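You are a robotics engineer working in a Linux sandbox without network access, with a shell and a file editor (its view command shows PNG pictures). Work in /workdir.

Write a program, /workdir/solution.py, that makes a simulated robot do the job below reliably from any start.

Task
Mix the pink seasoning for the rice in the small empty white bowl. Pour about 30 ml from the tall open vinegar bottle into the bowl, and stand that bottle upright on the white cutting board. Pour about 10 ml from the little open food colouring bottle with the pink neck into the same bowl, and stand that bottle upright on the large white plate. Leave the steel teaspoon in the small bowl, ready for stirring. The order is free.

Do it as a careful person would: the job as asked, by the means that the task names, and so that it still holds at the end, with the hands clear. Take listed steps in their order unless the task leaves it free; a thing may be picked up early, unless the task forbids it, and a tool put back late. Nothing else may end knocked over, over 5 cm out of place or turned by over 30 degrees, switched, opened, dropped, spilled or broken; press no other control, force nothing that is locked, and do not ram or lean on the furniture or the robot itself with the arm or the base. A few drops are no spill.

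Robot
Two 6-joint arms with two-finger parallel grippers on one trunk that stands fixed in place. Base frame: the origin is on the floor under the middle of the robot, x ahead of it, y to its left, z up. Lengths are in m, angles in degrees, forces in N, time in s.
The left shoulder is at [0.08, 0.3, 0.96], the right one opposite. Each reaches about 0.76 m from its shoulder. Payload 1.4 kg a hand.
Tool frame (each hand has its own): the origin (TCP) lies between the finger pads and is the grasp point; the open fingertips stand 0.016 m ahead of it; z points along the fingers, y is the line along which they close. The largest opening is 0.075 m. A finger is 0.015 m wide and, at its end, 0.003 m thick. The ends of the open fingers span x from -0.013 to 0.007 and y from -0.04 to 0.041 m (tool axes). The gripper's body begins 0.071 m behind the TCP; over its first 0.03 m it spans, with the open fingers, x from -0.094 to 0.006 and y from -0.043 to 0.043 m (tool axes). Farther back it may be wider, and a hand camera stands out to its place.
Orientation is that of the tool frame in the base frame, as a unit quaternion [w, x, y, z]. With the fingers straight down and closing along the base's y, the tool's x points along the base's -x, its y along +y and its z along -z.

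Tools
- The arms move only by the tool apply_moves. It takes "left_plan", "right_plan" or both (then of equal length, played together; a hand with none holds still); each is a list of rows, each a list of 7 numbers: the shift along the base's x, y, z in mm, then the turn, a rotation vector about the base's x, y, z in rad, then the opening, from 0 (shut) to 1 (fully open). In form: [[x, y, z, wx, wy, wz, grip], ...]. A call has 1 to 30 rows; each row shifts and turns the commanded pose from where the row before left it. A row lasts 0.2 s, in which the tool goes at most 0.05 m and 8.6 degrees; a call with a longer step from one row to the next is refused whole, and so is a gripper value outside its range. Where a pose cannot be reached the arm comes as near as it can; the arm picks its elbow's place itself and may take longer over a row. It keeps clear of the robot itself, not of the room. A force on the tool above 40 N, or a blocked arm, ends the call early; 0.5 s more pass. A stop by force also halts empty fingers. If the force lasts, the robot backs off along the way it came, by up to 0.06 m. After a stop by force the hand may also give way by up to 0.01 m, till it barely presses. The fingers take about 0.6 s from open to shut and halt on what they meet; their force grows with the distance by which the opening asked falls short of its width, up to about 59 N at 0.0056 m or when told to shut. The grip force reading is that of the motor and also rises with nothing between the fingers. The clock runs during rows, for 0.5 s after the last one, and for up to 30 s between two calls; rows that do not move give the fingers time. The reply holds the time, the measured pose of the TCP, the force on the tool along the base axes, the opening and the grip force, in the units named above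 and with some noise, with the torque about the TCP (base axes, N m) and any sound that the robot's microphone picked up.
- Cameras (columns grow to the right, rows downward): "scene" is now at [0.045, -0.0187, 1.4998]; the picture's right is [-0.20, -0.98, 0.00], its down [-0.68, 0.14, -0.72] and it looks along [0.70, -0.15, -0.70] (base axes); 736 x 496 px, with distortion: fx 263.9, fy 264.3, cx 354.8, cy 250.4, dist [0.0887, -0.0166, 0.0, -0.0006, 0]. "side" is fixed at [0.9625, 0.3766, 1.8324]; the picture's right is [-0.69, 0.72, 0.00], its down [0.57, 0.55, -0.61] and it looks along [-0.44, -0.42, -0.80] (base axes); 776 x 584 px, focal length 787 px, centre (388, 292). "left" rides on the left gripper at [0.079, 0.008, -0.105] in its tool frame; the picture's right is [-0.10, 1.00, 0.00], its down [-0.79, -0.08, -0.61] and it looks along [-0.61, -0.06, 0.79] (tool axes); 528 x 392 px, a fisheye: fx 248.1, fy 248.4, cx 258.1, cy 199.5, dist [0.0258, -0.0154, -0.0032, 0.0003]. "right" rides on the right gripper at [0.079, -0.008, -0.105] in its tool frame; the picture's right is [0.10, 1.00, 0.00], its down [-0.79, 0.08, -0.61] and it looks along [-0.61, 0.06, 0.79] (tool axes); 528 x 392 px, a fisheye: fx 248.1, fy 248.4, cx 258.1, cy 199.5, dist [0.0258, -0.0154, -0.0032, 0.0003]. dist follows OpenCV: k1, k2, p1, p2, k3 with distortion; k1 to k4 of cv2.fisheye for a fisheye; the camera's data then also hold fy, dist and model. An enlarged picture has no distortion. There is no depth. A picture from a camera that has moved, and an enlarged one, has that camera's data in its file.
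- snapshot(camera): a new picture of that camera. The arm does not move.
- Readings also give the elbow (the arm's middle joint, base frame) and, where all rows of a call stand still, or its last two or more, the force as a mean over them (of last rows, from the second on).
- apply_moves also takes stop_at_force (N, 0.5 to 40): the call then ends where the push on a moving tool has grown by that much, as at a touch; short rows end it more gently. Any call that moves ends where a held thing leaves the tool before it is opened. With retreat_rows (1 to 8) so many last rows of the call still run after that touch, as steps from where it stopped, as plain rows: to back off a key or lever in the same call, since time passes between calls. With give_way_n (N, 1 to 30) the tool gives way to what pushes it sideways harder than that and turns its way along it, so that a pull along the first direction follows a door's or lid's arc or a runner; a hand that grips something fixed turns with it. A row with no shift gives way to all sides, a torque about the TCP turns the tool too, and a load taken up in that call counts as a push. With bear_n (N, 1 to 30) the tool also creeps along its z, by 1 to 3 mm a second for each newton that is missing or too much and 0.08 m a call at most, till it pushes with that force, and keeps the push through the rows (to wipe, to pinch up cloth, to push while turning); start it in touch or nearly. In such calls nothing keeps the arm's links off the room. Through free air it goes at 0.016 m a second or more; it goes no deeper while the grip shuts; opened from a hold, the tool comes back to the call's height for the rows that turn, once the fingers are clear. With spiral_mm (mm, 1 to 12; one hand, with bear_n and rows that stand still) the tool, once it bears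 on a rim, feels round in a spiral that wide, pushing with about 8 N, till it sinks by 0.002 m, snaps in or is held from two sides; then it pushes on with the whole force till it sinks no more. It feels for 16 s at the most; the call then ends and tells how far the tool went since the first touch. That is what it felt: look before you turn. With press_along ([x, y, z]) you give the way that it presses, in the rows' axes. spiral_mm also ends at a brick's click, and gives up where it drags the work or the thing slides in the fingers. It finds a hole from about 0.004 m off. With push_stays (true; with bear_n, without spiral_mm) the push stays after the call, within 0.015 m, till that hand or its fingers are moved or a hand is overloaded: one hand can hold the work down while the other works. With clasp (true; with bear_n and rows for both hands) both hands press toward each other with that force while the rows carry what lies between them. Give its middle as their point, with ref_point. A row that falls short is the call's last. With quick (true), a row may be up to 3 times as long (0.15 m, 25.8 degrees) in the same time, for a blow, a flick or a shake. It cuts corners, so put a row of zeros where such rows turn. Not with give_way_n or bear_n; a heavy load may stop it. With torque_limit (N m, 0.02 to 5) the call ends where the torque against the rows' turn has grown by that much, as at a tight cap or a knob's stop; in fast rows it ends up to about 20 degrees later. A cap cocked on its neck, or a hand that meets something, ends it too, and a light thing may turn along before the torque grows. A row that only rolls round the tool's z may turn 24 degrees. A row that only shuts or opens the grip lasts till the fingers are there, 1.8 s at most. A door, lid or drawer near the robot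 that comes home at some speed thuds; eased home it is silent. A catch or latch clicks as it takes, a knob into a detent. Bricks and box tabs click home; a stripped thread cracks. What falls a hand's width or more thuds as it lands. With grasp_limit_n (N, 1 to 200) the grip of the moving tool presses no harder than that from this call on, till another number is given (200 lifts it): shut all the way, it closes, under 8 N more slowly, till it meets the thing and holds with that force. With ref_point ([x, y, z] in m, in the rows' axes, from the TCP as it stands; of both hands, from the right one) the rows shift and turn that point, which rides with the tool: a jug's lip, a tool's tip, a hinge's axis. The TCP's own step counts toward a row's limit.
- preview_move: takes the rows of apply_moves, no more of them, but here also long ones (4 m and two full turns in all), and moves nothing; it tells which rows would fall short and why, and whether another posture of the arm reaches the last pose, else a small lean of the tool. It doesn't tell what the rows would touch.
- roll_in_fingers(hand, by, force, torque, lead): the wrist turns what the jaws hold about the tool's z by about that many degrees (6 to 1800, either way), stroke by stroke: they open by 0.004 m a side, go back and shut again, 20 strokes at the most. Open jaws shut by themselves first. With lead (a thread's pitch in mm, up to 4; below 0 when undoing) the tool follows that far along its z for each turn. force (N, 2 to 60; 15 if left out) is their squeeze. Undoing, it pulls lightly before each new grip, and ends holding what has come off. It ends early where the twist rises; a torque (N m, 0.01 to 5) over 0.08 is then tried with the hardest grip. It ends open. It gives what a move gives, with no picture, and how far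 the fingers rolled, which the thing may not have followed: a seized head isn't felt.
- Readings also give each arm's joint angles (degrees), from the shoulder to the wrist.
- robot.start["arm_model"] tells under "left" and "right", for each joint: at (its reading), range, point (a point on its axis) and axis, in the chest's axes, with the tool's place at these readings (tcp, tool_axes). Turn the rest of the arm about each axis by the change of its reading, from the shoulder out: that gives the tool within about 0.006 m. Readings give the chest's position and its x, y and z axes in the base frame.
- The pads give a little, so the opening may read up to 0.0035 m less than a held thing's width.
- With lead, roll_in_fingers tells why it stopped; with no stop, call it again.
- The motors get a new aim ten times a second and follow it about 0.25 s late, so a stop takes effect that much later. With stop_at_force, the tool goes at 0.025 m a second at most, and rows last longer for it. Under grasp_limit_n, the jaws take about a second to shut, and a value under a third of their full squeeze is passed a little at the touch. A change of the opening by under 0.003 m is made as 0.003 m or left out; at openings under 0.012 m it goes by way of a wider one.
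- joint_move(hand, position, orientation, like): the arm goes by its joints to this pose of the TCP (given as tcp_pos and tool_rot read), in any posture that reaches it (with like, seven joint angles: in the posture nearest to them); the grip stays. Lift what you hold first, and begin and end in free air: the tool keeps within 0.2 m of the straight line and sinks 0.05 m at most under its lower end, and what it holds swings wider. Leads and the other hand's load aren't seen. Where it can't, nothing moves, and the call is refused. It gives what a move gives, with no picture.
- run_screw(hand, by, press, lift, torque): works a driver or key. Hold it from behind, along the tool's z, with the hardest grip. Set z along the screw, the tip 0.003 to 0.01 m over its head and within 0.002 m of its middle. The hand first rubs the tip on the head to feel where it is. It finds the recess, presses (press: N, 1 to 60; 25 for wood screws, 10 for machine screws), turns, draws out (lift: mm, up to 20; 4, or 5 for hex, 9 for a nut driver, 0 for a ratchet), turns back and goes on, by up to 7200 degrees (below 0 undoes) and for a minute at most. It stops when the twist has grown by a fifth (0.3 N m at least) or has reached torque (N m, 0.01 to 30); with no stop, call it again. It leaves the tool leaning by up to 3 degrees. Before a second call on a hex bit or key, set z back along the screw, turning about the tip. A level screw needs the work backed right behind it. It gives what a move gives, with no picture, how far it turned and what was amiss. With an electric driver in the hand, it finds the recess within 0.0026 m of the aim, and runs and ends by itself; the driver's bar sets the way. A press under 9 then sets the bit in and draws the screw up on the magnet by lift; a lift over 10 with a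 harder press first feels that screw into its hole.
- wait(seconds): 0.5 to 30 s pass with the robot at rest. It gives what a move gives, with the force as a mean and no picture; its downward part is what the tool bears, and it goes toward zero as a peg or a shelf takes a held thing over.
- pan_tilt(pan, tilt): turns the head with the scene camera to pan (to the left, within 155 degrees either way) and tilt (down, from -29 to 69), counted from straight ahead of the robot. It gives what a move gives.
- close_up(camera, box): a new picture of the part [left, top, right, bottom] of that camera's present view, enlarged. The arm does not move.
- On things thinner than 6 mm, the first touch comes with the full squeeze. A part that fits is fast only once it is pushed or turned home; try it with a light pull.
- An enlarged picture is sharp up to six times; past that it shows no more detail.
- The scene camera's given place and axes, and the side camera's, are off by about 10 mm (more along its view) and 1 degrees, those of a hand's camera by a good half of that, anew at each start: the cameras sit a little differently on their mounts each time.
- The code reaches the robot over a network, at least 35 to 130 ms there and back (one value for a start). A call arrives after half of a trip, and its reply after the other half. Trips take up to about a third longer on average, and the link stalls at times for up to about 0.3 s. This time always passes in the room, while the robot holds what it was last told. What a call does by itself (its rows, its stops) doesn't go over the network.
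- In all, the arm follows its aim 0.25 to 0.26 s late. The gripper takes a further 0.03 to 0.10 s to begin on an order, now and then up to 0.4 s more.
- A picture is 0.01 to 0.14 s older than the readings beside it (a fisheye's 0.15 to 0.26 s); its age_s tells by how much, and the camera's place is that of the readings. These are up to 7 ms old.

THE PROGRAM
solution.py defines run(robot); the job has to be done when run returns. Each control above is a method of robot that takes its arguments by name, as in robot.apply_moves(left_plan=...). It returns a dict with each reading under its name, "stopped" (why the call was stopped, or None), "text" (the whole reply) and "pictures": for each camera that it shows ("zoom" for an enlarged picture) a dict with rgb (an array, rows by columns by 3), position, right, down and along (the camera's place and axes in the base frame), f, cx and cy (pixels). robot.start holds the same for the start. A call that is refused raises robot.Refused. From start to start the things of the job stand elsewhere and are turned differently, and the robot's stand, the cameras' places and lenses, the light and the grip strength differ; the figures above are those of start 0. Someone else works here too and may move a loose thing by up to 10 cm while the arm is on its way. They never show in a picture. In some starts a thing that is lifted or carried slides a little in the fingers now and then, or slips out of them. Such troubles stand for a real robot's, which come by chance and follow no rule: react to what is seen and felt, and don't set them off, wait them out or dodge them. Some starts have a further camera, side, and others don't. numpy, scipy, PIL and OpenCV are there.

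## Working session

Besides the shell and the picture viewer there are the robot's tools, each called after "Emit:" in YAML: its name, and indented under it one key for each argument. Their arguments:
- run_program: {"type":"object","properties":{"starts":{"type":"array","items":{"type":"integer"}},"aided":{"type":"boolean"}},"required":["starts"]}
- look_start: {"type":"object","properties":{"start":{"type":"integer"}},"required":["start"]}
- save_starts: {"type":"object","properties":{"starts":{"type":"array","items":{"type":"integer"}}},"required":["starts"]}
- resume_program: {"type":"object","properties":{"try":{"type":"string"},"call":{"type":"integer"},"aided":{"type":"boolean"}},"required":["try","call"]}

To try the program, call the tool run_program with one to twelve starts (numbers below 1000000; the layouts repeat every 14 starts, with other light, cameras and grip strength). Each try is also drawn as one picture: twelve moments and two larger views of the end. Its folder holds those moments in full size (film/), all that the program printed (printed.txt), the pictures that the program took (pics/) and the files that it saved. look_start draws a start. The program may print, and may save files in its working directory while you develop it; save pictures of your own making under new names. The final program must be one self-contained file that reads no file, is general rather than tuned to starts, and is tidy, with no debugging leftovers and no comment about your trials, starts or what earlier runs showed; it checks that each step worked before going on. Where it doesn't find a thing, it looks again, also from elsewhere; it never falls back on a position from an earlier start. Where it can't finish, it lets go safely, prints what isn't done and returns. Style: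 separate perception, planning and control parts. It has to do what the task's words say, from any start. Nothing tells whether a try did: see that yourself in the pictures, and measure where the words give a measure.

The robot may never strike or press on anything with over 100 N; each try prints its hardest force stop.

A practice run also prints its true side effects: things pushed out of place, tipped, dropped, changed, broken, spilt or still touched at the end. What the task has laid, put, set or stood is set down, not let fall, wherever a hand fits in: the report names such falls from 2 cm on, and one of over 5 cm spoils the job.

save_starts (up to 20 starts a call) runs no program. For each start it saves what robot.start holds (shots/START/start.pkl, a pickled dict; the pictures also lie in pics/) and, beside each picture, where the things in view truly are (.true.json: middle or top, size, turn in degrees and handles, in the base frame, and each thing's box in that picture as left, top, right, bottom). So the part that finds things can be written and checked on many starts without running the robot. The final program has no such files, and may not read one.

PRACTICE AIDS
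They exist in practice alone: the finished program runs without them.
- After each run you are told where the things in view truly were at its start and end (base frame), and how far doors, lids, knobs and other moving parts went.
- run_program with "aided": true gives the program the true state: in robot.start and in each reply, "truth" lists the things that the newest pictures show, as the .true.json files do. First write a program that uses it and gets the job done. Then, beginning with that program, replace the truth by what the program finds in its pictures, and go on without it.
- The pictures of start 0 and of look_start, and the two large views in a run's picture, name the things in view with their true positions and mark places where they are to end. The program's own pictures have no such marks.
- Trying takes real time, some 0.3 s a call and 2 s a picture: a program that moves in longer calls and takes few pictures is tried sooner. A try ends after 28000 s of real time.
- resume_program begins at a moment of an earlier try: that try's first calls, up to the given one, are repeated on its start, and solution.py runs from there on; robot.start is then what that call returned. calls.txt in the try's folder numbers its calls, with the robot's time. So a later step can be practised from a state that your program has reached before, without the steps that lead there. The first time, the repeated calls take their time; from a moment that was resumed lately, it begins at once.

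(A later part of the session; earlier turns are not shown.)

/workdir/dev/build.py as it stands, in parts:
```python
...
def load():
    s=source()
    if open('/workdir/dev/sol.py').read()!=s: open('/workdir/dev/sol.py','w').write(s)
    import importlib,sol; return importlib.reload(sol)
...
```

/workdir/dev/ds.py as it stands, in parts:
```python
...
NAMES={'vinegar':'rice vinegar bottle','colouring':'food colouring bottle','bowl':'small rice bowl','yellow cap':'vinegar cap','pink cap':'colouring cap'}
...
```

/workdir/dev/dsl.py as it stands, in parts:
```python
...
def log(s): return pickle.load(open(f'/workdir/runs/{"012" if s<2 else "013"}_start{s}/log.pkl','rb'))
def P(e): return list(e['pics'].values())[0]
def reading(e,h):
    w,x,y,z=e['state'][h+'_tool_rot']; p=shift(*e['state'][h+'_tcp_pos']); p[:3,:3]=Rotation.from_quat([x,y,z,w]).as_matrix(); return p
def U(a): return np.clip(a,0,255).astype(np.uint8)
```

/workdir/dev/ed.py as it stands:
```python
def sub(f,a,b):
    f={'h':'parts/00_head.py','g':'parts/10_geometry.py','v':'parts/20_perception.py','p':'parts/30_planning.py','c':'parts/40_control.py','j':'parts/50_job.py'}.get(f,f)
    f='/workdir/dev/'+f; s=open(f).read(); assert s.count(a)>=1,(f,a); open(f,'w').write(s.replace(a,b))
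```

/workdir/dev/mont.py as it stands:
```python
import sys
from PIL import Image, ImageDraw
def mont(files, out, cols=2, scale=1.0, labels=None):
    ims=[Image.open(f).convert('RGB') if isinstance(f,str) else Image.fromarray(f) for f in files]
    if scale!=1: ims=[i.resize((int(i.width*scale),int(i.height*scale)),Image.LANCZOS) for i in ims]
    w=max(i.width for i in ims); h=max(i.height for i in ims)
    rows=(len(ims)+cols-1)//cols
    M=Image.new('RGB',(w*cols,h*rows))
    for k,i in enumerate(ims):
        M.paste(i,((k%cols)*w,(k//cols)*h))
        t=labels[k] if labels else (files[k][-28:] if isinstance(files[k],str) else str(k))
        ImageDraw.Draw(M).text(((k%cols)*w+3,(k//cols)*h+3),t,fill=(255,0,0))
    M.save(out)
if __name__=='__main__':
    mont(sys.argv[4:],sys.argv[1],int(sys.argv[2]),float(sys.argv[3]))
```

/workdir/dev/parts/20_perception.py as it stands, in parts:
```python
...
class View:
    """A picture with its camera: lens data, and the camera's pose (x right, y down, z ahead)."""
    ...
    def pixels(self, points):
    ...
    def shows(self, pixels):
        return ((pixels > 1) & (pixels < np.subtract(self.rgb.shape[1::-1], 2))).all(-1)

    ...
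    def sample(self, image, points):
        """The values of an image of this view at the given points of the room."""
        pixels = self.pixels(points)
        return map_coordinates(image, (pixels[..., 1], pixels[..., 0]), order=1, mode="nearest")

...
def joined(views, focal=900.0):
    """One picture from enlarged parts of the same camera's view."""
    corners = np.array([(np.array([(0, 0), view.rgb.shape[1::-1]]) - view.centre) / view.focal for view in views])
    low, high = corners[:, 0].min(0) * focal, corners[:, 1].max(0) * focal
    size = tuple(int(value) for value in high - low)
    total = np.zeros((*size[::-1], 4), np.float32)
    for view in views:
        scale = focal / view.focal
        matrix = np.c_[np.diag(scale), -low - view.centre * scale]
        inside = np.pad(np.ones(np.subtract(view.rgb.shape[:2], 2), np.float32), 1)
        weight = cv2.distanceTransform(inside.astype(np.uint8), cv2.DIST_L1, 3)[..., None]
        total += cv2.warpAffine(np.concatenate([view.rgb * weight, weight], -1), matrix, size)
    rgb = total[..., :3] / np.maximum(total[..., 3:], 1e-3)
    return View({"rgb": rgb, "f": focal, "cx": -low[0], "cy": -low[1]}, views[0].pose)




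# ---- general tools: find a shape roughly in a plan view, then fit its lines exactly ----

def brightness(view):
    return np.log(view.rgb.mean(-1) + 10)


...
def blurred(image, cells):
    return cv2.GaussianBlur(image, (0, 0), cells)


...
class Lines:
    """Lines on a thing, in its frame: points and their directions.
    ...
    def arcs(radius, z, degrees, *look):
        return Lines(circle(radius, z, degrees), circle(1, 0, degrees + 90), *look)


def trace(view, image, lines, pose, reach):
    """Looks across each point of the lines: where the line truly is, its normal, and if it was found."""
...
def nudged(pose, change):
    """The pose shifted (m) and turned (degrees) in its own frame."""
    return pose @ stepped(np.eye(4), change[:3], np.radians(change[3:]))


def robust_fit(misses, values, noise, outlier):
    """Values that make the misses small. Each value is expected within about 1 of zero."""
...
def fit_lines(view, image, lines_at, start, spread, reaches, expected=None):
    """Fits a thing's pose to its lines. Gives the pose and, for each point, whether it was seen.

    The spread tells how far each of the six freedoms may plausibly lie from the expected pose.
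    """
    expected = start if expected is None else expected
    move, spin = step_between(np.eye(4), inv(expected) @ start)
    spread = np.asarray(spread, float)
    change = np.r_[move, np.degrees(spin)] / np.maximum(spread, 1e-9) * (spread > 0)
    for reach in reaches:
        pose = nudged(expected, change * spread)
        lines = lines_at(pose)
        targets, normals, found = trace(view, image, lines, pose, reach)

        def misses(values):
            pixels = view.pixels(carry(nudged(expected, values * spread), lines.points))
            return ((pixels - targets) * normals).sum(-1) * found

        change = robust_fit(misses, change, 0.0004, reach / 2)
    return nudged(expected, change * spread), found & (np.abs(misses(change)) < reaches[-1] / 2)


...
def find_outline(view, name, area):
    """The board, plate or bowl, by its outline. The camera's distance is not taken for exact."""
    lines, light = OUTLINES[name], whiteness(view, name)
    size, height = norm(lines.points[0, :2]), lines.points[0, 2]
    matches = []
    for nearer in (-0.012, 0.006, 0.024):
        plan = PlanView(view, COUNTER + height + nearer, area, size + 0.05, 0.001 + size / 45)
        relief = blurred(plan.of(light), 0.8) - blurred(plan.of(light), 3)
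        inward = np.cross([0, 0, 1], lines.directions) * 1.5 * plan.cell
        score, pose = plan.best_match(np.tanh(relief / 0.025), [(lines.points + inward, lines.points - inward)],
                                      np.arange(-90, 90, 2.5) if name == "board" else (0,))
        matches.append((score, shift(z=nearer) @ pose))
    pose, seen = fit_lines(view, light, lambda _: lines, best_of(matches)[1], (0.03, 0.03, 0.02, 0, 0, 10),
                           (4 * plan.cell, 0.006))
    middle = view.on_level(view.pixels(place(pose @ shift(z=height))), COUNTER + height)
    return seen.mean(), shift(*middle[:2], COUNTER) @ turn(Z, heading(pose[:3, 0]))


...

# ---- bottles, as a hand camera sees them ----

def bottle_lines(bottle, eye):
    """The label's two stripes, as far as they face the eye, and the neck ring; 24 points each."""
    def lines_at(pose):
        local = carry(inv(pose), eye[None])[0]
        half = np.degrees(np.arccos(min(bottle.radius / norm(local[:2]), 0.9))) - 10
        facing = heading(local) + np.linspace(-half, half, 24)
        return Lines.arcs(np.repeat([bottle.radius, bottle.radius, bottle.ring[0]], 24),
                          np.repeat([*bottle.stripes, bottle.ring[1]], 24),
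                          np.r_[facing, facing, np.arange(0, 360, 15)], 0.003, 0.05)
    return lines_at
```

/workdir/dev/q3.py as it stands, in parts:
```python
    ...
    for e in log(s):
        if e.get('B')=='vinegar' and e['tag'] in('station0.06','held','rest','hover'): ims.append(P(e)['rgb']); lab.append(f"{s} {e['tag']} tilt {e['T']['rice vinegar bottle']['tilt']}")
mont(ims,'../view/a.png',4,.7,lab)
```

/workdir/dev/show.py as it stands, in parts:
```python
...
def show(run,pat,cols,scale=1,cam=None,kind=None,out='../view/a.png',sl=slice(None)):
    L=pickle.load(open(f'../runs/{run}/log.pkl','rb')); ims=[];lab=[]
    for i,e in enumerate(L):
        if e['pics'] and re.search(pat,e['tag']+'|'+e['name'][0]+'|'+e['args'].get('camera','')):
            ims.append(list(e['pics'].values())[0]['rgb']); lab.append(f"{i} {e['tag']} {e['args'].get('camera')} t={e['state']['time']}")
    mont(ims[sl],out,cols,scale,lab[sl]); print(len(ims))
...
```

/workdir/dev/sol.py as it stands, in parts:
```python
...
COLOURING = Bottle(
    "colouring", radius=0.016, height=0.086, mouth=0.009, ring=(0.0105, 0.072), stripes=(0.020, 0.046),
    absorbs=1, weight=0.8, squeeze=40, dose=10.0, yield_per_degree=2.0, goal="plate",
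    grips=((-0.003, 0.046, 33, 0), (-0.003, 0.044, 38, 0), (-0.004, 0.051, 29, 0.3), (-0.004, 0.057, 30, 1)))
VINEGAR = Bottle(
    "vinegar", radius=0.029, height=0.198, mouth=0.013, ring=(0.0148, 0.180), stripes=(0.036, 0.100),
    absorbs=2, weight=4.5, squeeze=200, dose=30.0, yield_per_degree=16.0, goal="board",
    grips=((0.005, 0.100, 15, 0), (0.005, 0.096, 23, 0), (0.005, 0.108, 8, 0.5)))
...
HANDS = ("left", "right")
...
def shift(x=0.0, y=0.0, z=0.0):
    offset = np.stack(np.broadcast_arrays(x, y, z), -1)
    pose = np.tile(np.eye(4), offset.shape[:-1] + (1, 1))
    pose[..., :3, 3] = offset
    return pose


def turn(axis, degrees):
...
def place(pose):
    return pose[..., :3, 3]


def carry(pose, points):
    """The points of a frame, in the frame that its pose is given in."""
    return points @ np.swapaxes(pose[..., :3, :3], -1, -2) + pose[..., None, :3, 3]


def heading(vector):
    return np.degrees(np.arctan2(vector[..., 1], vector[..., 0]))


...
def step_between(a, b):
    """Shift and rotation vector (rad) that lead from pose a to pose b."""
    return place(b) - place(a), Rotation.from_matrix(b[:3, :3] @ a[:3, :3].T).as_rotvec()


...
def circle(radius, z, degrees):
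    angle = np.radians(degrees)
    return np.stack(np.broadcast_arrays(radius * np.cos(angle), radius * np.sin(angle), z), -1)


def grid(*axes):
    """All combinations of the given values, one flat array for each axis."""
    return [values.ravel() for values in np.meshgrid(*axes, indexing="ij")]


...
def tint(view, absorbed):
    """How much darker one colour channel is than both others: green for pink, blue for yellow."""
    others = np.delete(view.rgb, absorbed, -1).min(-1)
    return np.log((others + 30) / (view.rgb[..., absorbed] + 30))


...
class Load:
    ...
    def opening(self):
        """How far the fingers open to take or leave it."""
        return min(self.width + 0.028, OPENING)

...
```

```bash
cd /workdir/dev; for f in dsl.py build.py ed.py q6.py q7.py cal.py fake.py; do echo "=== $f"; cat $f; done
```

```text
=== dsl.py
import pickle,numpy as np,build,cv2,sys,time,functools
from mont import mont
np.set_printoptions(precision=3,suppress=True,linewidth=190)
S=build.load(); globals().update({k:v for k,v in vars(S).items() if not k.startswith('__')})
exec(open('/workdir/dev/ds.py').read().split('def run(')[0])
def log(s): return pickle.load(open(f'/workdir/runs/{"012" if s<2 else "013"}_start{s}/log.pkl','rb'))
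def P(e): return list(e['pics'].values())[0]
def reading(e,h):
    w,x,y,z=e['state'][h+'_tool_rot']; p=shift(*e['state'][h+'_tcp_pos']); p[:3,:3]=Rotation.from_quat([x,y,z,w]).as_matrix(); return p
def U(a): return np.clip(a,0,255).astype(np.uint8)
=== build.py
import glob,sys
def source(extra=()):
    s=''.join(open(f).read() for f in sorted(glob.glob('/workdir/dev/parts/*.py')))
    return s.rstrip()+'\n'+''.join('\n'+open('/workdir/dev/'+e).read() for e in extra)
def load():
    s=source()
    if open('/workdir/dev/sol.py').read()!=s: open('/workdir/dev/sol.py','w').write(s)
    import importlib,sol; return importlib.reload(sol)
if __name__=='__main__': open('/workdir/solution.py','w').write(source(sys.argv[1:]))
=== ed.py
def sub(f,a,b):
    f={'h':'parts/00_head.py','g':'parts/10_geometry.py','v':'parts/20_perception.py','p':'parts/30_planning.py','c':'parts/40_control.py','j':'parts/50_job.py'}.get(f,f)
    f='/workdir/dev/'+f; s=open(f).read(); assert s.count(a)>=1,(f,a); open(f,'w').write(s.replace(a,b))
=== q6.py
from dsl import *
def fingertips(views):
    """Pixels of both fingertips in two pictures that differ only in the opening."""
    first, second = (blurred(brightness(view), 1) for view in views)
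    change = first - second - np.median(first - second)
    tips = []
    for darker in (-change, change):
        mask = cv2.morphologyEx((darker > 0.45).astype(np.uint8), cv2.MORPH_OPEN, np.ones((3, 3), np.uint8))
        _, labels, stats, _ = cv2.connectedComponentsWithStats(mask)
        parts = sorted((k for k in range(1, len(stats)) if stats[k, 4] > mask.size / 300), key=lambda k: stats[k, 1])[:2]
        tips += sorted((np.nonzero(labels[stats[k, 1]:stats[k, 1] + 5] == k)[1].mean(), stats[k, 1]) for k in parts)
    return np.array(tips, float)
out={};ims=[]
for s in range(14):
    L=log(s); E=[e for e in L if e['tag'] in('cal1','cal2')]
    for h,ee in zip(HANDS,(E[:2],E[2:])):
        V=[View(P(e)) for e in ee]; t=fingertips(V); w=[e['state'][h+'_width'] for e in ee]
        nom=inv(reading(ee[0],h))@V[0].pose
        pts=np.array([(.006,sg*(x/2+.002),.0155) for x in w for sg in(-1,1)])
        v=V[0]
        def f(p): v.pose=nudged(nom,p*[.007,.007,.007,.7,.7,.7]); return np.r_[(v.pixels(pts)-t).ravel()/1.,p]
        r=least_squares(f,np.zeros(6)); print(s,h,v.focal.round(),w,(r.x*[7,7,7,.7,.7,.7]).round(1),r.fun[:8].round(1))
        out[s,h]=(t,w,nom,v.focal,v.centre)
        if s%3==0:
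          for k in range(4):
            im=U(V[k//2].rgb); x,y=t[k].round().astype(int); c=cv2.resize(np.pad(im,((20,20),(20,20),(0,0)))[y+5:y+45,x:x+40],None,fx=3,fy=3,interpolation=cv2.INTER_NEAREST); cv2.circle(c,(61,46),2,(255,0,0),-1); ims.append(c)
pickle.dump(out,open('tips.pkl','wb')); mont(ims,'../view/a.png',8)
=== q7.py
from dsl import *
def surveys(L):
    for i,e in enumerate(L[:-1]):
        if e['args'].get('camera')=='scene' and e['name']=='close_up' and L[i+1]['tag']==e['tag'] and L[i+1]['args'].get('camera')=='scene' and e['args']['box'][0]<L[i+1]['args']['box'][0]: yield e['tag'],joined([View(P(e)),View(P(L[i+1]))]),L[i+1]['T']
if __name__=='__main__':
  for s in range(14):
    tag,v,T=next(surveys(log(s))); W=world(T); t=time.time(); o=[]
    def d(p,k,n=2): return ','.join('%3.0f'%x for x in (place(p)-place(W[k]))[:n]*1000)
    p,q=find_outline(v,'plate',WORK_AREA); a=v.pose[:3,2]; v.pose=shift(*(-a*(p[2,3]-.9)/a[2]))@v.pose; o.append('%3.0f'%((p[2,3]-.9)*1000))
    for n in OUTLINES: p,q=find_outline(v,n,WORK_AREA); o.append(f'{n[:3]} {d(p,n,3)} {q:.2f}')
    for B in(COLOURING,VINEGAR): p,q,r=find_ring(v,B,WORK_AREA); o.append(f'{B.name[:3]} {d(p,B.name)} {q:.2f} {r.round(1)}')
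    p,q=find_spoon(v,WORK_AREA); o.append(f"sp {d(p,'spoon')} {(heading(p[:3,0])-heading(W['spoon'][:3,0])+180)%360-180:.0f} {q:.2f}")
    print(s,'|'.join(o),round(time.time()-t,1))
=== cal.py
from t1 import *
from scipy.optimize import least_squares
from scipy.ndimage import map_coordinates, gaussian_filter1d
def circ(c,r,z,a): return np.stack([c[0]+r*np.cos(a),c[1]+r*np.sin(a),z+0*a],-1)
def samp(im,u): return map_coordinates(im,[u[...,1],u[...,0]],order=1,mode='nearest')
def rim(c,xy,draw=None):
    g=c.rgb.astype(np.float32).mean(2); x=np.r_[xy,.959]
    far=np.arctan2(*(xy-c.C[:2])[::-1])
    a=far+np.radians(np.arange(-180,180,3.))
    for reach in(.025,.006,.002):
        rr=np.arange(-reach,reach,.0002)
        U=c.proj(circ(x,.0583+rr[None],x[2],a[:,None]+0*rr))
        P=-gaussian_filter1d(samp(g,U),2,axis=1,order=1)
        if reach>.01:
            best=max((np.clip(P[np.arange(len(a)),np.clip(((dx*np.cos(a)+dy*np.sin(a)+reach)/.0002).astype(int),0,len(rr)-1)],0,1).mean(),dx,dy) for dx in np.arange(-.024,.024,.0007) for dy in np.arange(-.024,.024,.0007))
            x[:2]+=best[1:]; continue
        k=P.argmax(1); u=U[np.arange(len(a)),k]
        f=lambda p:np.linalg.norm(c.hit(u,p[2])[:,:2]-p[:2],axis=1)-.0583
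        s=least_squares(f,x,loss='cauchy',f_scale=.0004,x_scale=.001); x=s.x
    if draw is not None:
        for p in u: cv2.circle(draw,tuple(np.round(p).astype(int)),1,(0,0,255),-1)
    return x,np.median(abs(s.fun))
def pool(c,x,draw=None,thr=.8):
    g=c.rgb[...,1].astype(np.float32)
    far=np.arctan2(*(x[:2]-c.C[:2])[::-1])
    m=np.zeros(g.shape,np.uint8); cv2.fillPoly(m,[np.round(c.proj(circ(x,.0535,x[2]+.001,np.linspace(0,2*np.pi,90)))).astype(np.int32)],1)
    wall=np.percentile(g[m>0],90)
    d=((g<wall*thr)&(m>0)).astype(np.uint8); d=cv2.morphologyEx(d,cv2.MORPH_OPEN,np.ones((7,7),np.uint8))
    n,lab,st,_=cv2.connectedComponentsWithStats(d); 
    if n<2: return None
    red=[((lab==k)&(g<wall*.3)).sum() for k in range(1,n)]; k=1+np.argmax(red)
    cs=max(cv2.findContours((lab==k).astype(np.uint8),cv2.RETR_EXTERNAL,cv2.CHAIN_APPROX_NONE)[0],key=len)[:,0].astype(float)
    me=cv2.erode(m,np.ones((7,7),np.uint8)); u=cs[me[cs[:,1].astype(int),cs[:,0].astype(int)]>0]
    f=lambda p:np.linalg.norm(c.hit(u,x[2]-.059+p[1])[:,:2]-x[:2]-p[2]*np.array([-np.sin(far),np.cos(far)]),axis=1)-p[0]
    s=least_squares(f,[.035,.02,0],loss='cauchy',f_scale=.0005,x_scale=.001)
    if draw is not None:
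        for p in u[::4]: cv2.circle(draw,tuple(np.round(p).astype(int)),1,(0,255,0),-1)
    return s.x+[.0002,0,0],np.median(abs(s.fun))
if __name__=='__main__':
    ims=[]
    for run,I in(('009_start3',[226,227]),('010_start3',[2,3,70,122,153,154]),('011_start3',[20,22,35,37,52,67,82,97,116,120,140,141])):
        L=pickle.load(open(f'../runs/{run}/log.pkl','rb'))
        for i in I:
            e=L[i]; c=Cam(list(e['pics'].values())[0]); b=np.array(e['T']['small rice bowl']['centre'][:2]); dr=c.rgb.copy()
            x,r=rim(c,b,dr); p=pool(c,x,dr); p2=pool(c,x,None,.5)
            print(run,i,e['args']['camera'],((x-np.r_[b,.959])*1000).round(1),round(r*1000,2),(p[0]*1000).round(1),round(p[1]*1000,2),(p2[0]*1000).round(1)); ims.append(dr)
    mont(ims[::2],'../view/a.png',4,.5)
=== fake.py
# crude offline stand-in for the robot, to catch coding errors
import sys,pickle,numpy as np; sys.path.insert(0,'/workdir')
from k1 import truth
from scipy.spatial.transform import Rotation as Rot
class Fake:
    class Refused(Exception): pass
    def __init__(s,n):
        s.start=pickle.load(open(f'/workdir/shots/{n}/start.pkl','rb')); s.start['truth']=list(truth(n).values()); s.r=dict(s.start); s.t=0; s.n=0
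    def rep(s,p={}): s.n+=1; return dict(s.r,pictures=p,stopped=None,text='')
    def apply_moves(s,left_plan=None,right_plan=None,**k):
        for h,P in(('left',left_plan),('right',right_plan)):
            for r in P or []:
                assert np.linalg.norm(r[:3])<=50 and np.linalg.norm(r[3:6])<=.15 and 0<=r[6]<=1 and len(P)<=30
                s.r[h+'_tcp_pos']=list(np.add(s.r[h+'_tcp_pos'],np.array(r[:3])/1000)); q=np.roll(s.r[h+'_tool_rot'],-1)
                s.r[h+'_tool_rot']=list(np.roll((Rot.from_rotvec(r[3:6])*Rot.from_quat(q)).as_quat(),1)); s.r[h+'_width']=r[6]*.075; s.t+=.2
        s.t+=.6; return s.rep()
    def wait(s,seconds): s.t+=seconds; return s.rep()
    def pan_tilt(s,**k): return s.rep()
    def snapshot(s,camera): return s.rep({camera:s.start['pictures'][camera]})
    def close_up(s,camera,box): return s.rep({'zoom':s.start['pictures'][camera]})
if __name__=='__main__':
    import solution,os; os.chdir('/tmp'); f=Fake(int(sys.argv[1])); solution.run(f); print(f.t,f.n)
```

```bash
cd /workdir/dev; cat t1.py; ls -la ../runs; ls ../runs/011_start3 ../runs/011_start3/pics | head -80
```

```text
from lib import *
from mont import mont
def pic(run,i):
    L=pickle.load(open(f'../runs/{run}/log.pkl','rb')); e=L[i]; return Cam(list(e['pics'].values())[0]),e
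if __name__=='__main__':
    ims=[]
    for run,i,box in(('011_start3',140,(230,80,580,400)),('011_start3',22,(230,80,580,400)),('011_start3',37,(230,80,580,400)),('010_start3',2,(230,80,580,400))):
        c,e=pic(run,i); ims.append(cv2.resize(c.rgb[box[1]:box[3],box[0]:box[2]],None,fx=2.2,fy=2.2,interpolation=cv2.INTER_CUBIC))
        print(c.K,c.C,e['T']['small rice bowl'])
    mont(ims,'../view/a.png',2)
total 108
drwxr-xr-x 27 agent agent 4096 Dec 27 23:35 .
drwxr-xr-x  8 agent agent 4096 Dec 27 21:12 ..
drwxr-xr-x  4 agent agent 4096 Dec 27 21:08 002_start2
drwxr-xr-x  4 agent agent 4096 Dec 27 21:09 003_start3
drwxr-xr-x  4 agent agent 4096 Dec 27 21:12 004_start3
drwxr-xr-x  4 agent agent 4096 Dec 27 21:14 005_start2
drwxr-xr-x  4 agent agent 4096 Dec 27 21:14 005_start3
drwxr-xr-x  4 agent agent 4096 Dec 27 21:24 006_start2
drwxr-xr-x  4 agent agent 4096 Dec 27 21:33 007_start3
drwxr-xr-x  4 agent agent 4096 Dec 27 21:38 008_start3
drwxr-xr-x  4 agent agent 4096 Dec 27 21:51 009_start3
drwxr-xr-x  4 agent agent 4096 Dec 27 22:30 010_start3
drwxr-xr-x  4 agent agent 4096 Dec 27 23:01 011_start3
drwxr-xr-x  4 agent agent 4096 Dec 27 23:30 012_start0
drwxr-xr-x  4 agent agent 4096 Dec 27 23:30 012_start1
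drwxr-xr-x  4 agent agent 4096 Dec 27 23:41 013_start10
drwxr-xr-x  4 agent agent 4096 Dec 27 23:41 013_start11
drwxr-xr-x  4 agent agent 4096 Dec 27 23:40 013_start12
drwxr-xr-x  4 agent agent 4096 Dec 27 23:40 013_start13
drwxr-xr-x  4 agent agent 4096 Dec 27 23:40 013_start2
drwxr-xr-x  4 agent agent 4096 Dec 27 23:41 013_start3
drwxr-xr-x  4 agent agent 4096 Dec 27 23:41 013_start4
drwxr-xr-x  4 agent agent 4096 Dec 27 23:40 013_start5
drwxr-xr-x  4 agent agent 4096 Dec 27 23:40 013_start6
drwxr-xr-x  4 agent agent 4096 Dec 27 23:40 013_start7
drwxr-xr-x  4 agent agent 4096 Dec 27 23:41 013_start8
drwxr-xr-x  4 agent agent 4096 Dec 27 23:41 013_start9
../runs/011_start3:
calls.txt
film
film.png
log.pkl
pics
printed.txt
solution.py

../runs/011_start3/pics:
401_scene.json
401_scene.png
402_side.json
402_side.png
404_zoom.json
404_zoom.png
406_zoom.json
406_zoom.png
408_zoom.json
408_zoom.png
409_zoom.json
409_zoom.png
411_zoom.json
411_zoom.png
413_zoom.json
413_zoom.png
415_zoom.json
415_zoom.png
417_zoom.json
417_zoom.png
419_zoom.json
419_zoom.png
421_zoom.json
421_zoom.png
423_zoom.json
423_zoom.png
424_zoom.json
424_zoom.png
427_zoom.json
427_zoom.png
429_zoom.json
429_zoom.png
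431_zoom.json
431_zoom.png
433_zoom.json
433_zoom.png
435_zoom.json
435_zoom.png
437_zoom.json
437_zoom.png
439_zoom.json
439_zoom.png
440_zoom.json
440_zoom.png
442_zoom.json
442_zoom.png
444_zoom.json
444_zoom.png
446_zoom.json
446_zoom.png
448_zoom.json
448_zoom.png
450_zoom.json
450_zoom.png
453_zoom.json
453_zoom.png
455_zoom.json
455_zoom.png
456_zoom.json
456_zoom.png
458_zoom.json
458_zoom.png
460_zoom.json
460_zoom.png
462_zoom.json
462_zoom.png
464_zoom.json
464_zoom.png
466_zoom.json
466_zoom.png
```

```bash
cd /workdir/dev; cat mont.py; cat > r1.py <<'E'
from dsl import *
s=int(sys.argv[1]); L=log(s); ims=[]
for i,e in enumerate(L):
    if e['args'].get('camera') in HANDS:
        im=U(P(e)['rgb']).copy(); im=np.ascontiguousarray(im[::-1,::-1]); cv2.putText(im,f"{i} {e['tag']}",(5,25),0,.9,(255,0,0),2); ims.append(im)
print(len(ims)); mont(ims[3:],'../view/a.png',6,.55)
E
python3 r1.py 4
```

```text
import sys
from PIL import Image, ImageDraw
def mont(files, out, cols=2, scale=1.0, labels=None):
    ims=[Image.open(f).convert('RGB') if isinstance(f,str) else Image.fromarray(f) for f in files]
    if scale!=1: ims=[i.resize((int(i.width*scale),int(i.height*scale)),Image.LANCZOS) for i in ims]
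    w=max(i.width for i in ims); h=max(i.height for i in ims)
    rows=(len(ims)+cols-1)//cols
    M=Image.new('RGB',(w*cols,h*rows))
    for k,i in enumerate(ims):
        M.paste(i,((k%cols)*w,(k//cols)*h))
        t=labels[k] if labels else (files[k][-28:] if isinstance(files[k],str) else str(k))
        ImageDraw.Draw(M).text(((k%cols)*w+3,(k//cols)*h+3),t,fill=(255,0,0))
    M.save(out)
if __name__=='__main__':
    mont(sys.argv[4:],sys.argv[1],int(sys.argv[2]),float(sys.argv[3]))
28
```

View /workdir/view/a.png

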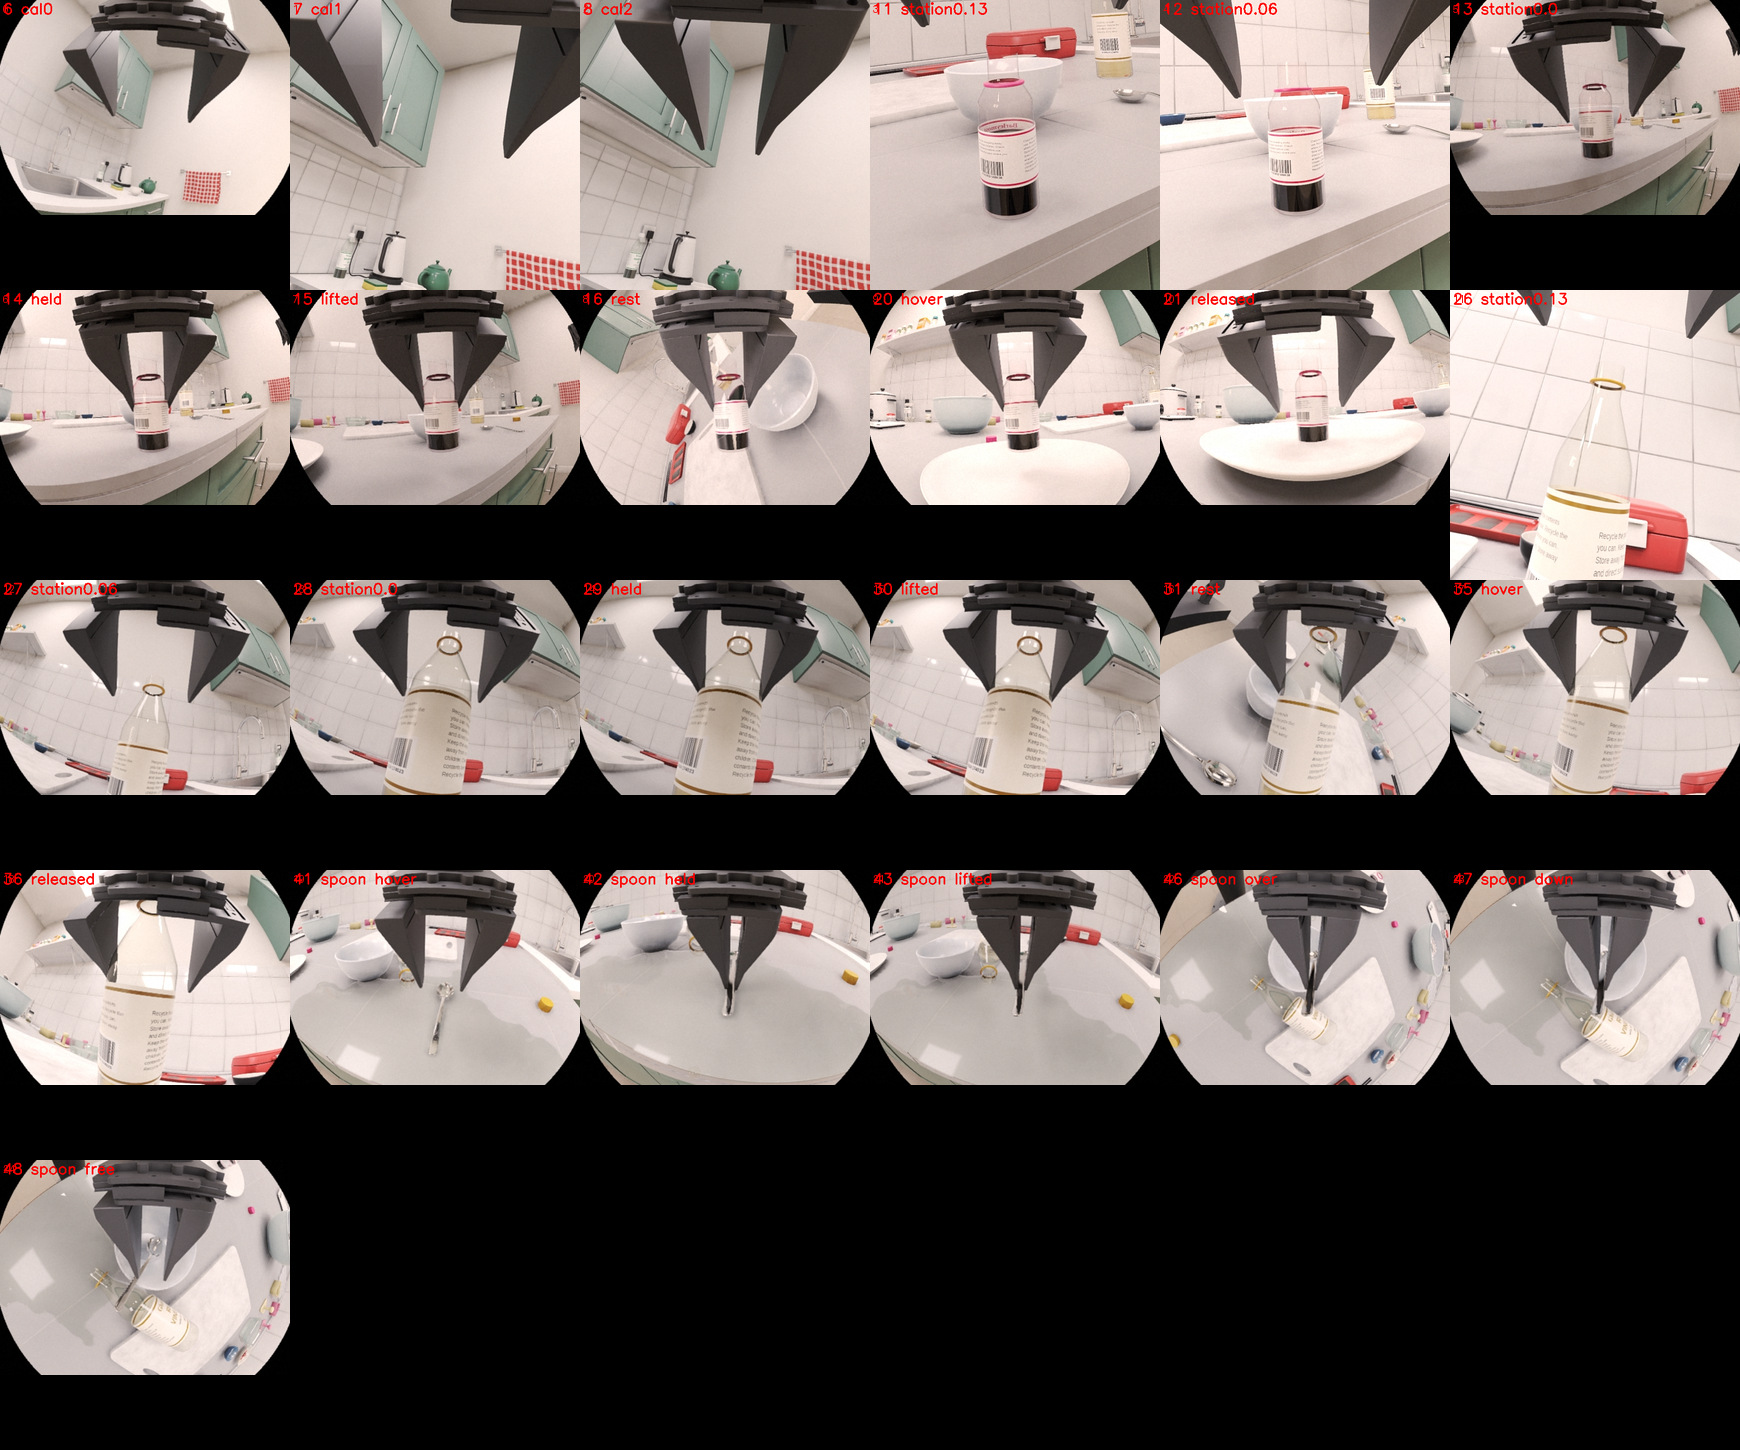

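```bash
cd /workdir/dev; python3 - <<'E'
s=open('parts/20_perception.py').read()
i=s.index('# ---- bottles, as a hand camera sees them ----')
s=s[:i].replace('views[0].pose)\n\n\n\n\n','views[0].pose)\n\n\n')+'''# ---- the things, as a hand camera sees them; poses are in the tool frame ----

def fingertips(views):
    """Pixels of both fingertips in each of two pictures that differ only in the opening."""
    first, second = (blurred(brightness(view), 1) for view in views)
    change = first - second - np.median(first - second)
    tips = []
    for darker in (-change, change):
        mask = (darker > 0.3 * np.percentile(darker, 98)).astype(np.uint8)
        mask = cv2.morphologyEx(mask, cv2.MORPH_OPEN, np.ones((3, 3), np.uint8))
        _, labels, stats, _ = cv2.connectedComponentsWithStats(mask)
        parts = sorted((top, k) for k, (_, top, _, _, size) in enumerate(stats) if k and size > mask.size / 300)
        tips += sorted((np.nonzero(labels[top:top + 5] == k)[1].mean(), top) for top, k in parts[:2])
    return np.array(tips, float)


def camera_mount(views, widths, nominal):
    """Where the camera truly sits on the hand, from where it sees the fingertips. None if unclear."""
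    seen = fingertips(views)
    tips = np.array([(0.006, side * (width / 2 + 0.0017), 0.0155) for width in widths for side in (-1, 1)])
    spread = np.array([0.007, 0.007, 0.007, 0.7, 0.7, 0.7])
    if seen.shape != (4, 2):
        return None

    def misses(values):
        return (View(views[0].picture, nudged(nominal, values * spread)).pixels(tips) - seen).ravel()

    values = robust_fit(misses, np.zeros(6), 1.0, 100)
    return nudged(nominal, values * spread) if np.abs(misses(values)).max() < 3 and norm(values) < 5 else None


'''+s[i:].split('\n',2)[2]
open('parts/20_perception.py','w').write(s)
E
cat > r2.py <<'E'
from dsl import *
M={}
for s in range(14):
    L=log(s); E=[e for e in L if e['tag'] in('cal1','cal2')]
    for h,ee in zip(HANDS,(E[:2],E[2:])):
        V=[View(P(e)) for e in ee]; w=[e['state'][h+'_width'] for e in ee]
        nom=inv(reading(ee[0],h))@V[0].pose; m=camera_mount(V,w,nom); M[s,h]=m
        if m is None: print(s,h,None); continue
        a,b=step_between(nom,m); tips=np.array([(0.006, side * (width / 2 + 0.0017), 0.0155) for width in w for side in (-1, 1)])
        print(s,h,(a*1000).round(1),np.degrees(b).round(1),np.abs(View(P(ee[0]),m).pixels(tips)-fingertips(V)).max().round(1))
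pickle.dump(M,open('mounts.pkl','wb'))
E
python3 r2.py
```

```text
0 left [-2.2 -6.4  5.7] [0.2 0.  0.2] 0.3
0 right [-8.7 -1.2  9.7] [ 0.1 -0.1  0.2] 0.3
1 left [-8.9  2.6 -0.7] [-0.1 -0.2  0.1] 0.3
1 right [-8.3 -5.3 15.6] [-0.   0.   0.1] 0.7
2 left [-0.2  2.5  1.6] [-0.1  0.   0.1] 0.4
2 right [ 6.7  0.3 -1.1] [ 0.2  0.1 -0.2] 0.8
3 left [-1.   3.8  2.3] [-0.2  0.   0.1] 0.2
3 right [ 2.1  0.3 -4.3] [ 0.  -0.  -0.1] 0.5
4 left [-5.4 -0.   9.2] [-0.3  0.   0.3] 0.3
4 right [-2.   3.1  5.4] [ 0.1  0.  -0.2] 0.2
5 left [-1.6  0.3  7.9] [-0.   0.1 -0.1] 0.5
5 right [-0.9 -5.6  1.7] [ 0.1  0.  -0. ] 0.4
6 left [-0.  -3.  -4.4] [ 0.1 -0.1 -0. ] 0.3
6 right [-7.4 -0.8  7. ] [ 0.1 -0.1  0.1] 0.2
7 left [-6.  -6.3  2.5] [ 0.  -0.1  0.2] 0.3
7 right [-8.  -5.3 12.9] [ 0.1 -0.   0.2] 0.2
8 left [ 3.1 -2.6 -6.8] [-0.2 -0.   0.6] 0.3
8 right [ 4.  -2.6  2.5] [-0.   0.1  0.1] 0.5
9 left [ 1.  -1.2 -1.8] [-0.3 -0.   0.6] 0.4
9 right [ 0.8 -1.9 -0.7] [ 0.1  0.  -0.1] 0.3
10 left [-3.1 -2.1 -2.2] [-0.  -0.1  0.2] 0.2
10 right [ 5.  -0.9 -3.5] [-0.   0.1 -0. ] 0.2
11 left [ 2.4 -1.7  1. ] [-0.1  0.1  0.3] 0.2
11 right [-0.3 -0.8  2.8] [ 0.3  0.  -0.2] 0.3
12 left [-3.5  0.8 -7.3] [-0.3 -0.2  0.3] 0.5
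12 right [  6.9  -5.6 -11.1] [-0.1  0.   0.2] 0.3
13 left [ 2.8  1.9 -3.1] [ 0.   0.  -0.2] 0.5
13 right [-0.2  0.8 -0.3] [-0.1 -0.  -0. ] 0.4
```

```bash
cd /workdir/dev; cat > r3.py <<'E'
from dsl import *
M=pickle.load(open('mounts.pkl','rb')); BB={'vinegar':VINEGAR,'colouring':COLOURING}
def handpics(starts=range(14)):
    for s in starts:
        for i,e in enumerate(log(s)):
            if 'B' in e:
                h=e['args']['camera']; yield s,i,e,h,BB[e['B']],View(P(e),M[s,h])
if __name__=='__main__':
    ims=[]
    for s,i,e,h,B,v in handpics([int(a) for a in sys.argv[1:]]):
        if e['tag'] in('station0.13','station0.06','held','rest'):
            t=tint(v,B.absorbs); ims.append(np.concatenate([U(v.rgb),np.repeat(U(t*300+60)[...,None],3,-1)],0)[::-1,::-1])
    mont(ims,'../view/a.png',8,.42)
E
python3 r3.py 1 7
```

```text
(no output)
```

View /workdir/view/a.png

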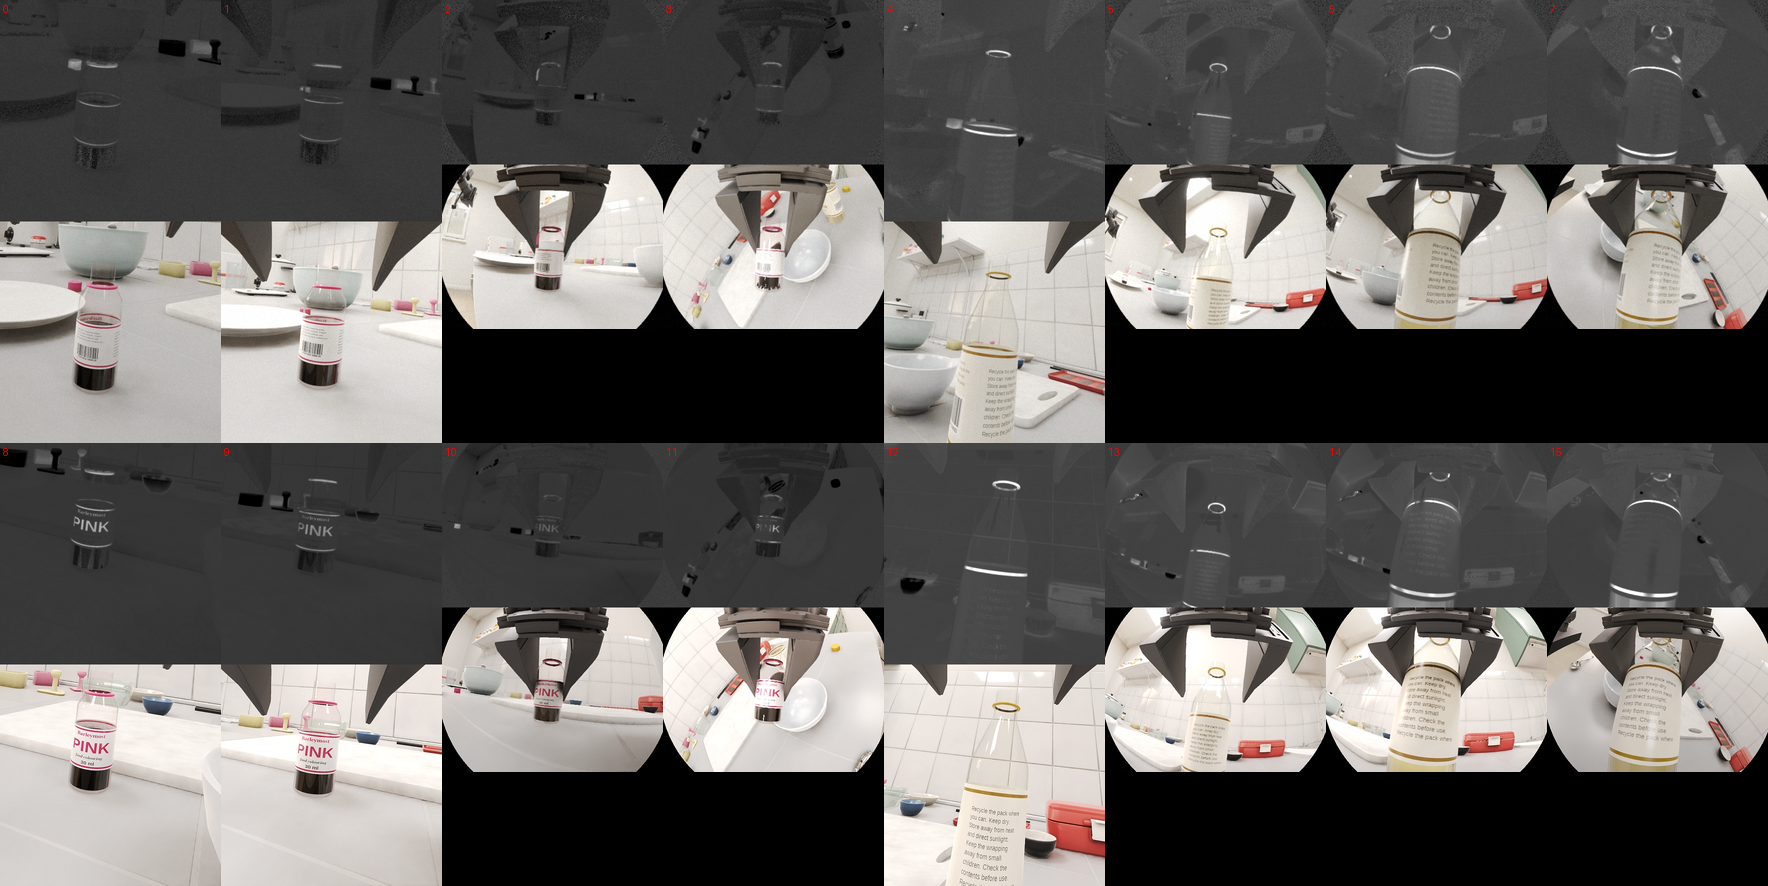

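```bash
cd /workdir/dev; python3 - <<'E'
from ed import sub
sub('v','''        lines = lines_at(pose)
        targets, normals, found = trace(view, image, lines, pose, reach)

        def misses(values):
            pixels = view.pixels(carry(nudged(expected, values * spread), lines.points))
''','''        traces = [(lines.points, *trace(view, image, lines, pose, reach)) for lines in lines_at(pose)]
        points, targets, normals, found = (np.concatenate(column) for column in zip(*traces))

        def misses(values):
            pixels = view.pixels(carry(nudged(expected, values * spread), points))
''')
sub('v','lambda _: lines,','lambda _: [lines],')
s=open('parts/20_perception.py').read()
i=s.index('def bottle_lines')
s=s[:i]+'''def bottle_lines(bottle, eye, pose):
    """The neck ring, the label's stripes as far as they face the eye, and their ends.

    They are given about the middle of the upper stripe, which is where the bottle is gripped.
    """
    local = carry(inv(pose), eye[None])[0]
    ends = np.degrees(np.arccos(min(bottle.radius / norm(local[:2]), 0.9))) * np.array([-1, 1])
    facing = heading(local) + np.linspace(*(0.85 * ends), 24)
    low, ring = np.array([bottle.stripes[0], bottle.ring[1]]) - bottle.stripes[1]
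    lines = [Lines.arcs(bottle.ring[0], ring, np.arange(0, 360, 15), 0.003, 0.05)]
    lines += [Lines.arcs(bottle.radius, z, facing, 0.003, 0.03) for z in (0, low)]
    z, side = grid((0, low), (0, 1))
    points = circle(bottle.radius, z, heading(local) + ends[side])
    return lines + [Lines(np.repeat(points, 3, 0), np.outer(np.repeat(1 - 2 * side, 3), (0, 0, 1)), 0, 0.03)]


def find_bottle(view, bottle, expected, held):
    """How well a bottle is seen near where it is expected, and its pose."""
    expected, eye = expected @ shift(z=bottle.stripes[1]), place(view.pose)
    per_mm = 0.001 * view.focal[0] / norm(place(expected) - eye)
    colour = blurred(tint(view, bottle.absorbs), 0.5 * per_mm)
    thin = cv2.morphologyEx(colour, cv2.MORPH_TOPHAT, np.ones((int(9 * per_mm) | 1,) * 2, np.uint8))
    evidence = blurred(np.tanh(np.maximum(thin - 0.02, 0) / 0.08), per_mm)
    if held:
        x, z, pitch = grid(np.arange(-0.021, 0.022, 0.003), np.arange(-0.05, 0.051, 0.002), np.arange(-36, 37, 2))
        changes, spread = shift(x, 0, z) @ turn(Y, pitch), (0.012, 0.0015, 0.03, 2, 15, 0)
    else:
        x, y, z, roll = grid(np.arange(-0.04, 0.041, 0.01), np.arange(-0.052, 0.053, 0.004),
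                             np.arange(-0.044, 0.045, 0.002), (-4, 0, 4))
        changes, spread = shift(x, y, z) @ turn(X, roll), (0.03, 0.03, 0.03, 3, 3, 0)
    score = 1.0
    for lines in bottle_lines(bottle, eye, expected)[:3]:
        points = carry(expected @ changes, lines.points[1::2])
        score *= 0.08 + np.where(view.shows(view.pixels(points)), view.sample(evidence, points), 0.2).mean(-1)
    start = expected @ changes[score.argmax()]
    pose, seen = fit_lines(view, colour, lambda pose: bottle_lines(bottle, eye, pose), start, spread,
                           (0.005, 0.003, 0.002), expected)
    return seen[:72].reshape(3, -1).mean(1), pose @ shift(z=-bottle.stripes[1])
'''
open('parts/20_perception.py','w').write(s)
E
cat > r4.py <<'E'
from r3 import *
def draw(v,B,pose,txt=''):
    im=U(v.rgb).copy(); p=pose@shift(z=B.stripes[1])
    for l in bottle_lines(B,place(v.pose),p):
        for q in v.pixels(carry(p,l.points)): cv2.circle(im,tuple(int(round(a*8)) for a in q),9,(0,170,255),-1,cv2.LINE_AA,3)
    for r,z in((B.radius,0),(B.mouth,B.height)):
        for q in v.pixels(carry(pose,circle(r,z,np.arange(0,360,20)))): cv2.circle(im,tuple(int(round(a*8)) for a in q),9,(0,200,0),-1,cv2.LINE_AA,3)
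    im=np.ascontiguousarray(im[::-1,::-1]); cv2.putText(im,txt,(5,40),0,.8,(255,0,0),2); return im
if __name__=='__main__':
  ims=[]
  for s,i,e,h,B,v in handpics([int(a) for a in sys.argv[1:]]):
    t=time.time(); q,p=find_bottle(v,B,e['guess'],e['tag'] in('held','lifted','rest','hover','slipped')); g=shift(z=B.stripes[1]); m,r=step_between(np.eye(4),inv(e['guess']@g)@p@g)
    print(s,i,B.name[:3],e['tag'].ljust(12),q.round(2),(m*1000).round(1),np.degrees(r).round(1),e['T'][NAMES[B.name]]['tilt'],round(time.time()-t,1))
    if e['tag'] in('station0.13','station0.06','held'): ims.append(draw(v,B,p,f'{s} {i}'))
  mont(ims,'../view/a.png',3,1)
E
python3 r4.py 1
```

```text
1 11 col station0.13  [0.33 0.92 0.83] [ 14.4  -0.6 -16. ] [ 0.5  4.7 -0. ] 0 0.2
1 12 col station0.06  [0.92 0.83 0.79] [ 7.3 -1.7 -9.5] [-0.1  1.3 -0. ] 0 0.2
1 13 col station0.0   [0.67 0.04 0.38] [ 7.1 -3.7 -5.6] [  2.2 -11.6   0. ] 0 0.2
1 14 col held         [0.46 0.04 0.62] [ 7.   0.8 -8. ] [-0.7  3.9  0. ] 1 0.2
1 15 col lifted       [0.38 0.   0.58] [ 7.1  0.9 -6.1] [  2.4 -13.2   0. ] 1 0.2
1 16 col rest         [0.46 0.58 0.79] [ 9.3 -0.6 -9.6] [-1.6  0.7 -0. ] 60 0.2
1 20 col hover        [0.38 0.33 0.88] [ 6.6  0.3 -7.9] [0.2 3.1 0. ] 1 0.2
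1 21 col released     [0.38 0.67 0.33] [14.3  2.3 -4.6] [-0.2  0.6  0. ] 0 0.2
1 26 vin station0.13  [0.54 1.   0.  ] [ 3.5  2.5 -4.3] [ 1.3 -0.3  0. ] 0 0.2
1 27 vin station0.06  [0.5  0.83 0.17] [ 0.3 -1.1 -6.7] [0.8 2.4 0. ] 0 0.2
1 28 vin station0.0   [0.46 0.88 0.92] [ 0.7 -1.  -7.3] [0.1 0.9 0. ] 0 0.3
1 29 vin held         [0.42 0.96 0.88] [ 0.6 -0.5 -4.7] [-0.3  0.9  0. ] 0 0.2
1 30 vin lifted       [0.42 0.96 0.88] [ 0.7 -0.8 -4.6] [-0.1  0.7 -0. ] 0 0.2
1 31 vin rest         [0.33 0.96 0.88] [ 0.4 -1.1 -4. ] [-0.3  0.9 -0. ] 60 0.2
1 35 vin hover        [0.42 0.92 0.92] [ 0.6 -0.5 -4.6] [ 0.2  0.8 -0. ] 0 0.2
1 36 vin released     [0.46 0.29 0.71] [ 6.2 -6.2 -8.1] [-3.2  3.   0. ] 0 0.2
```

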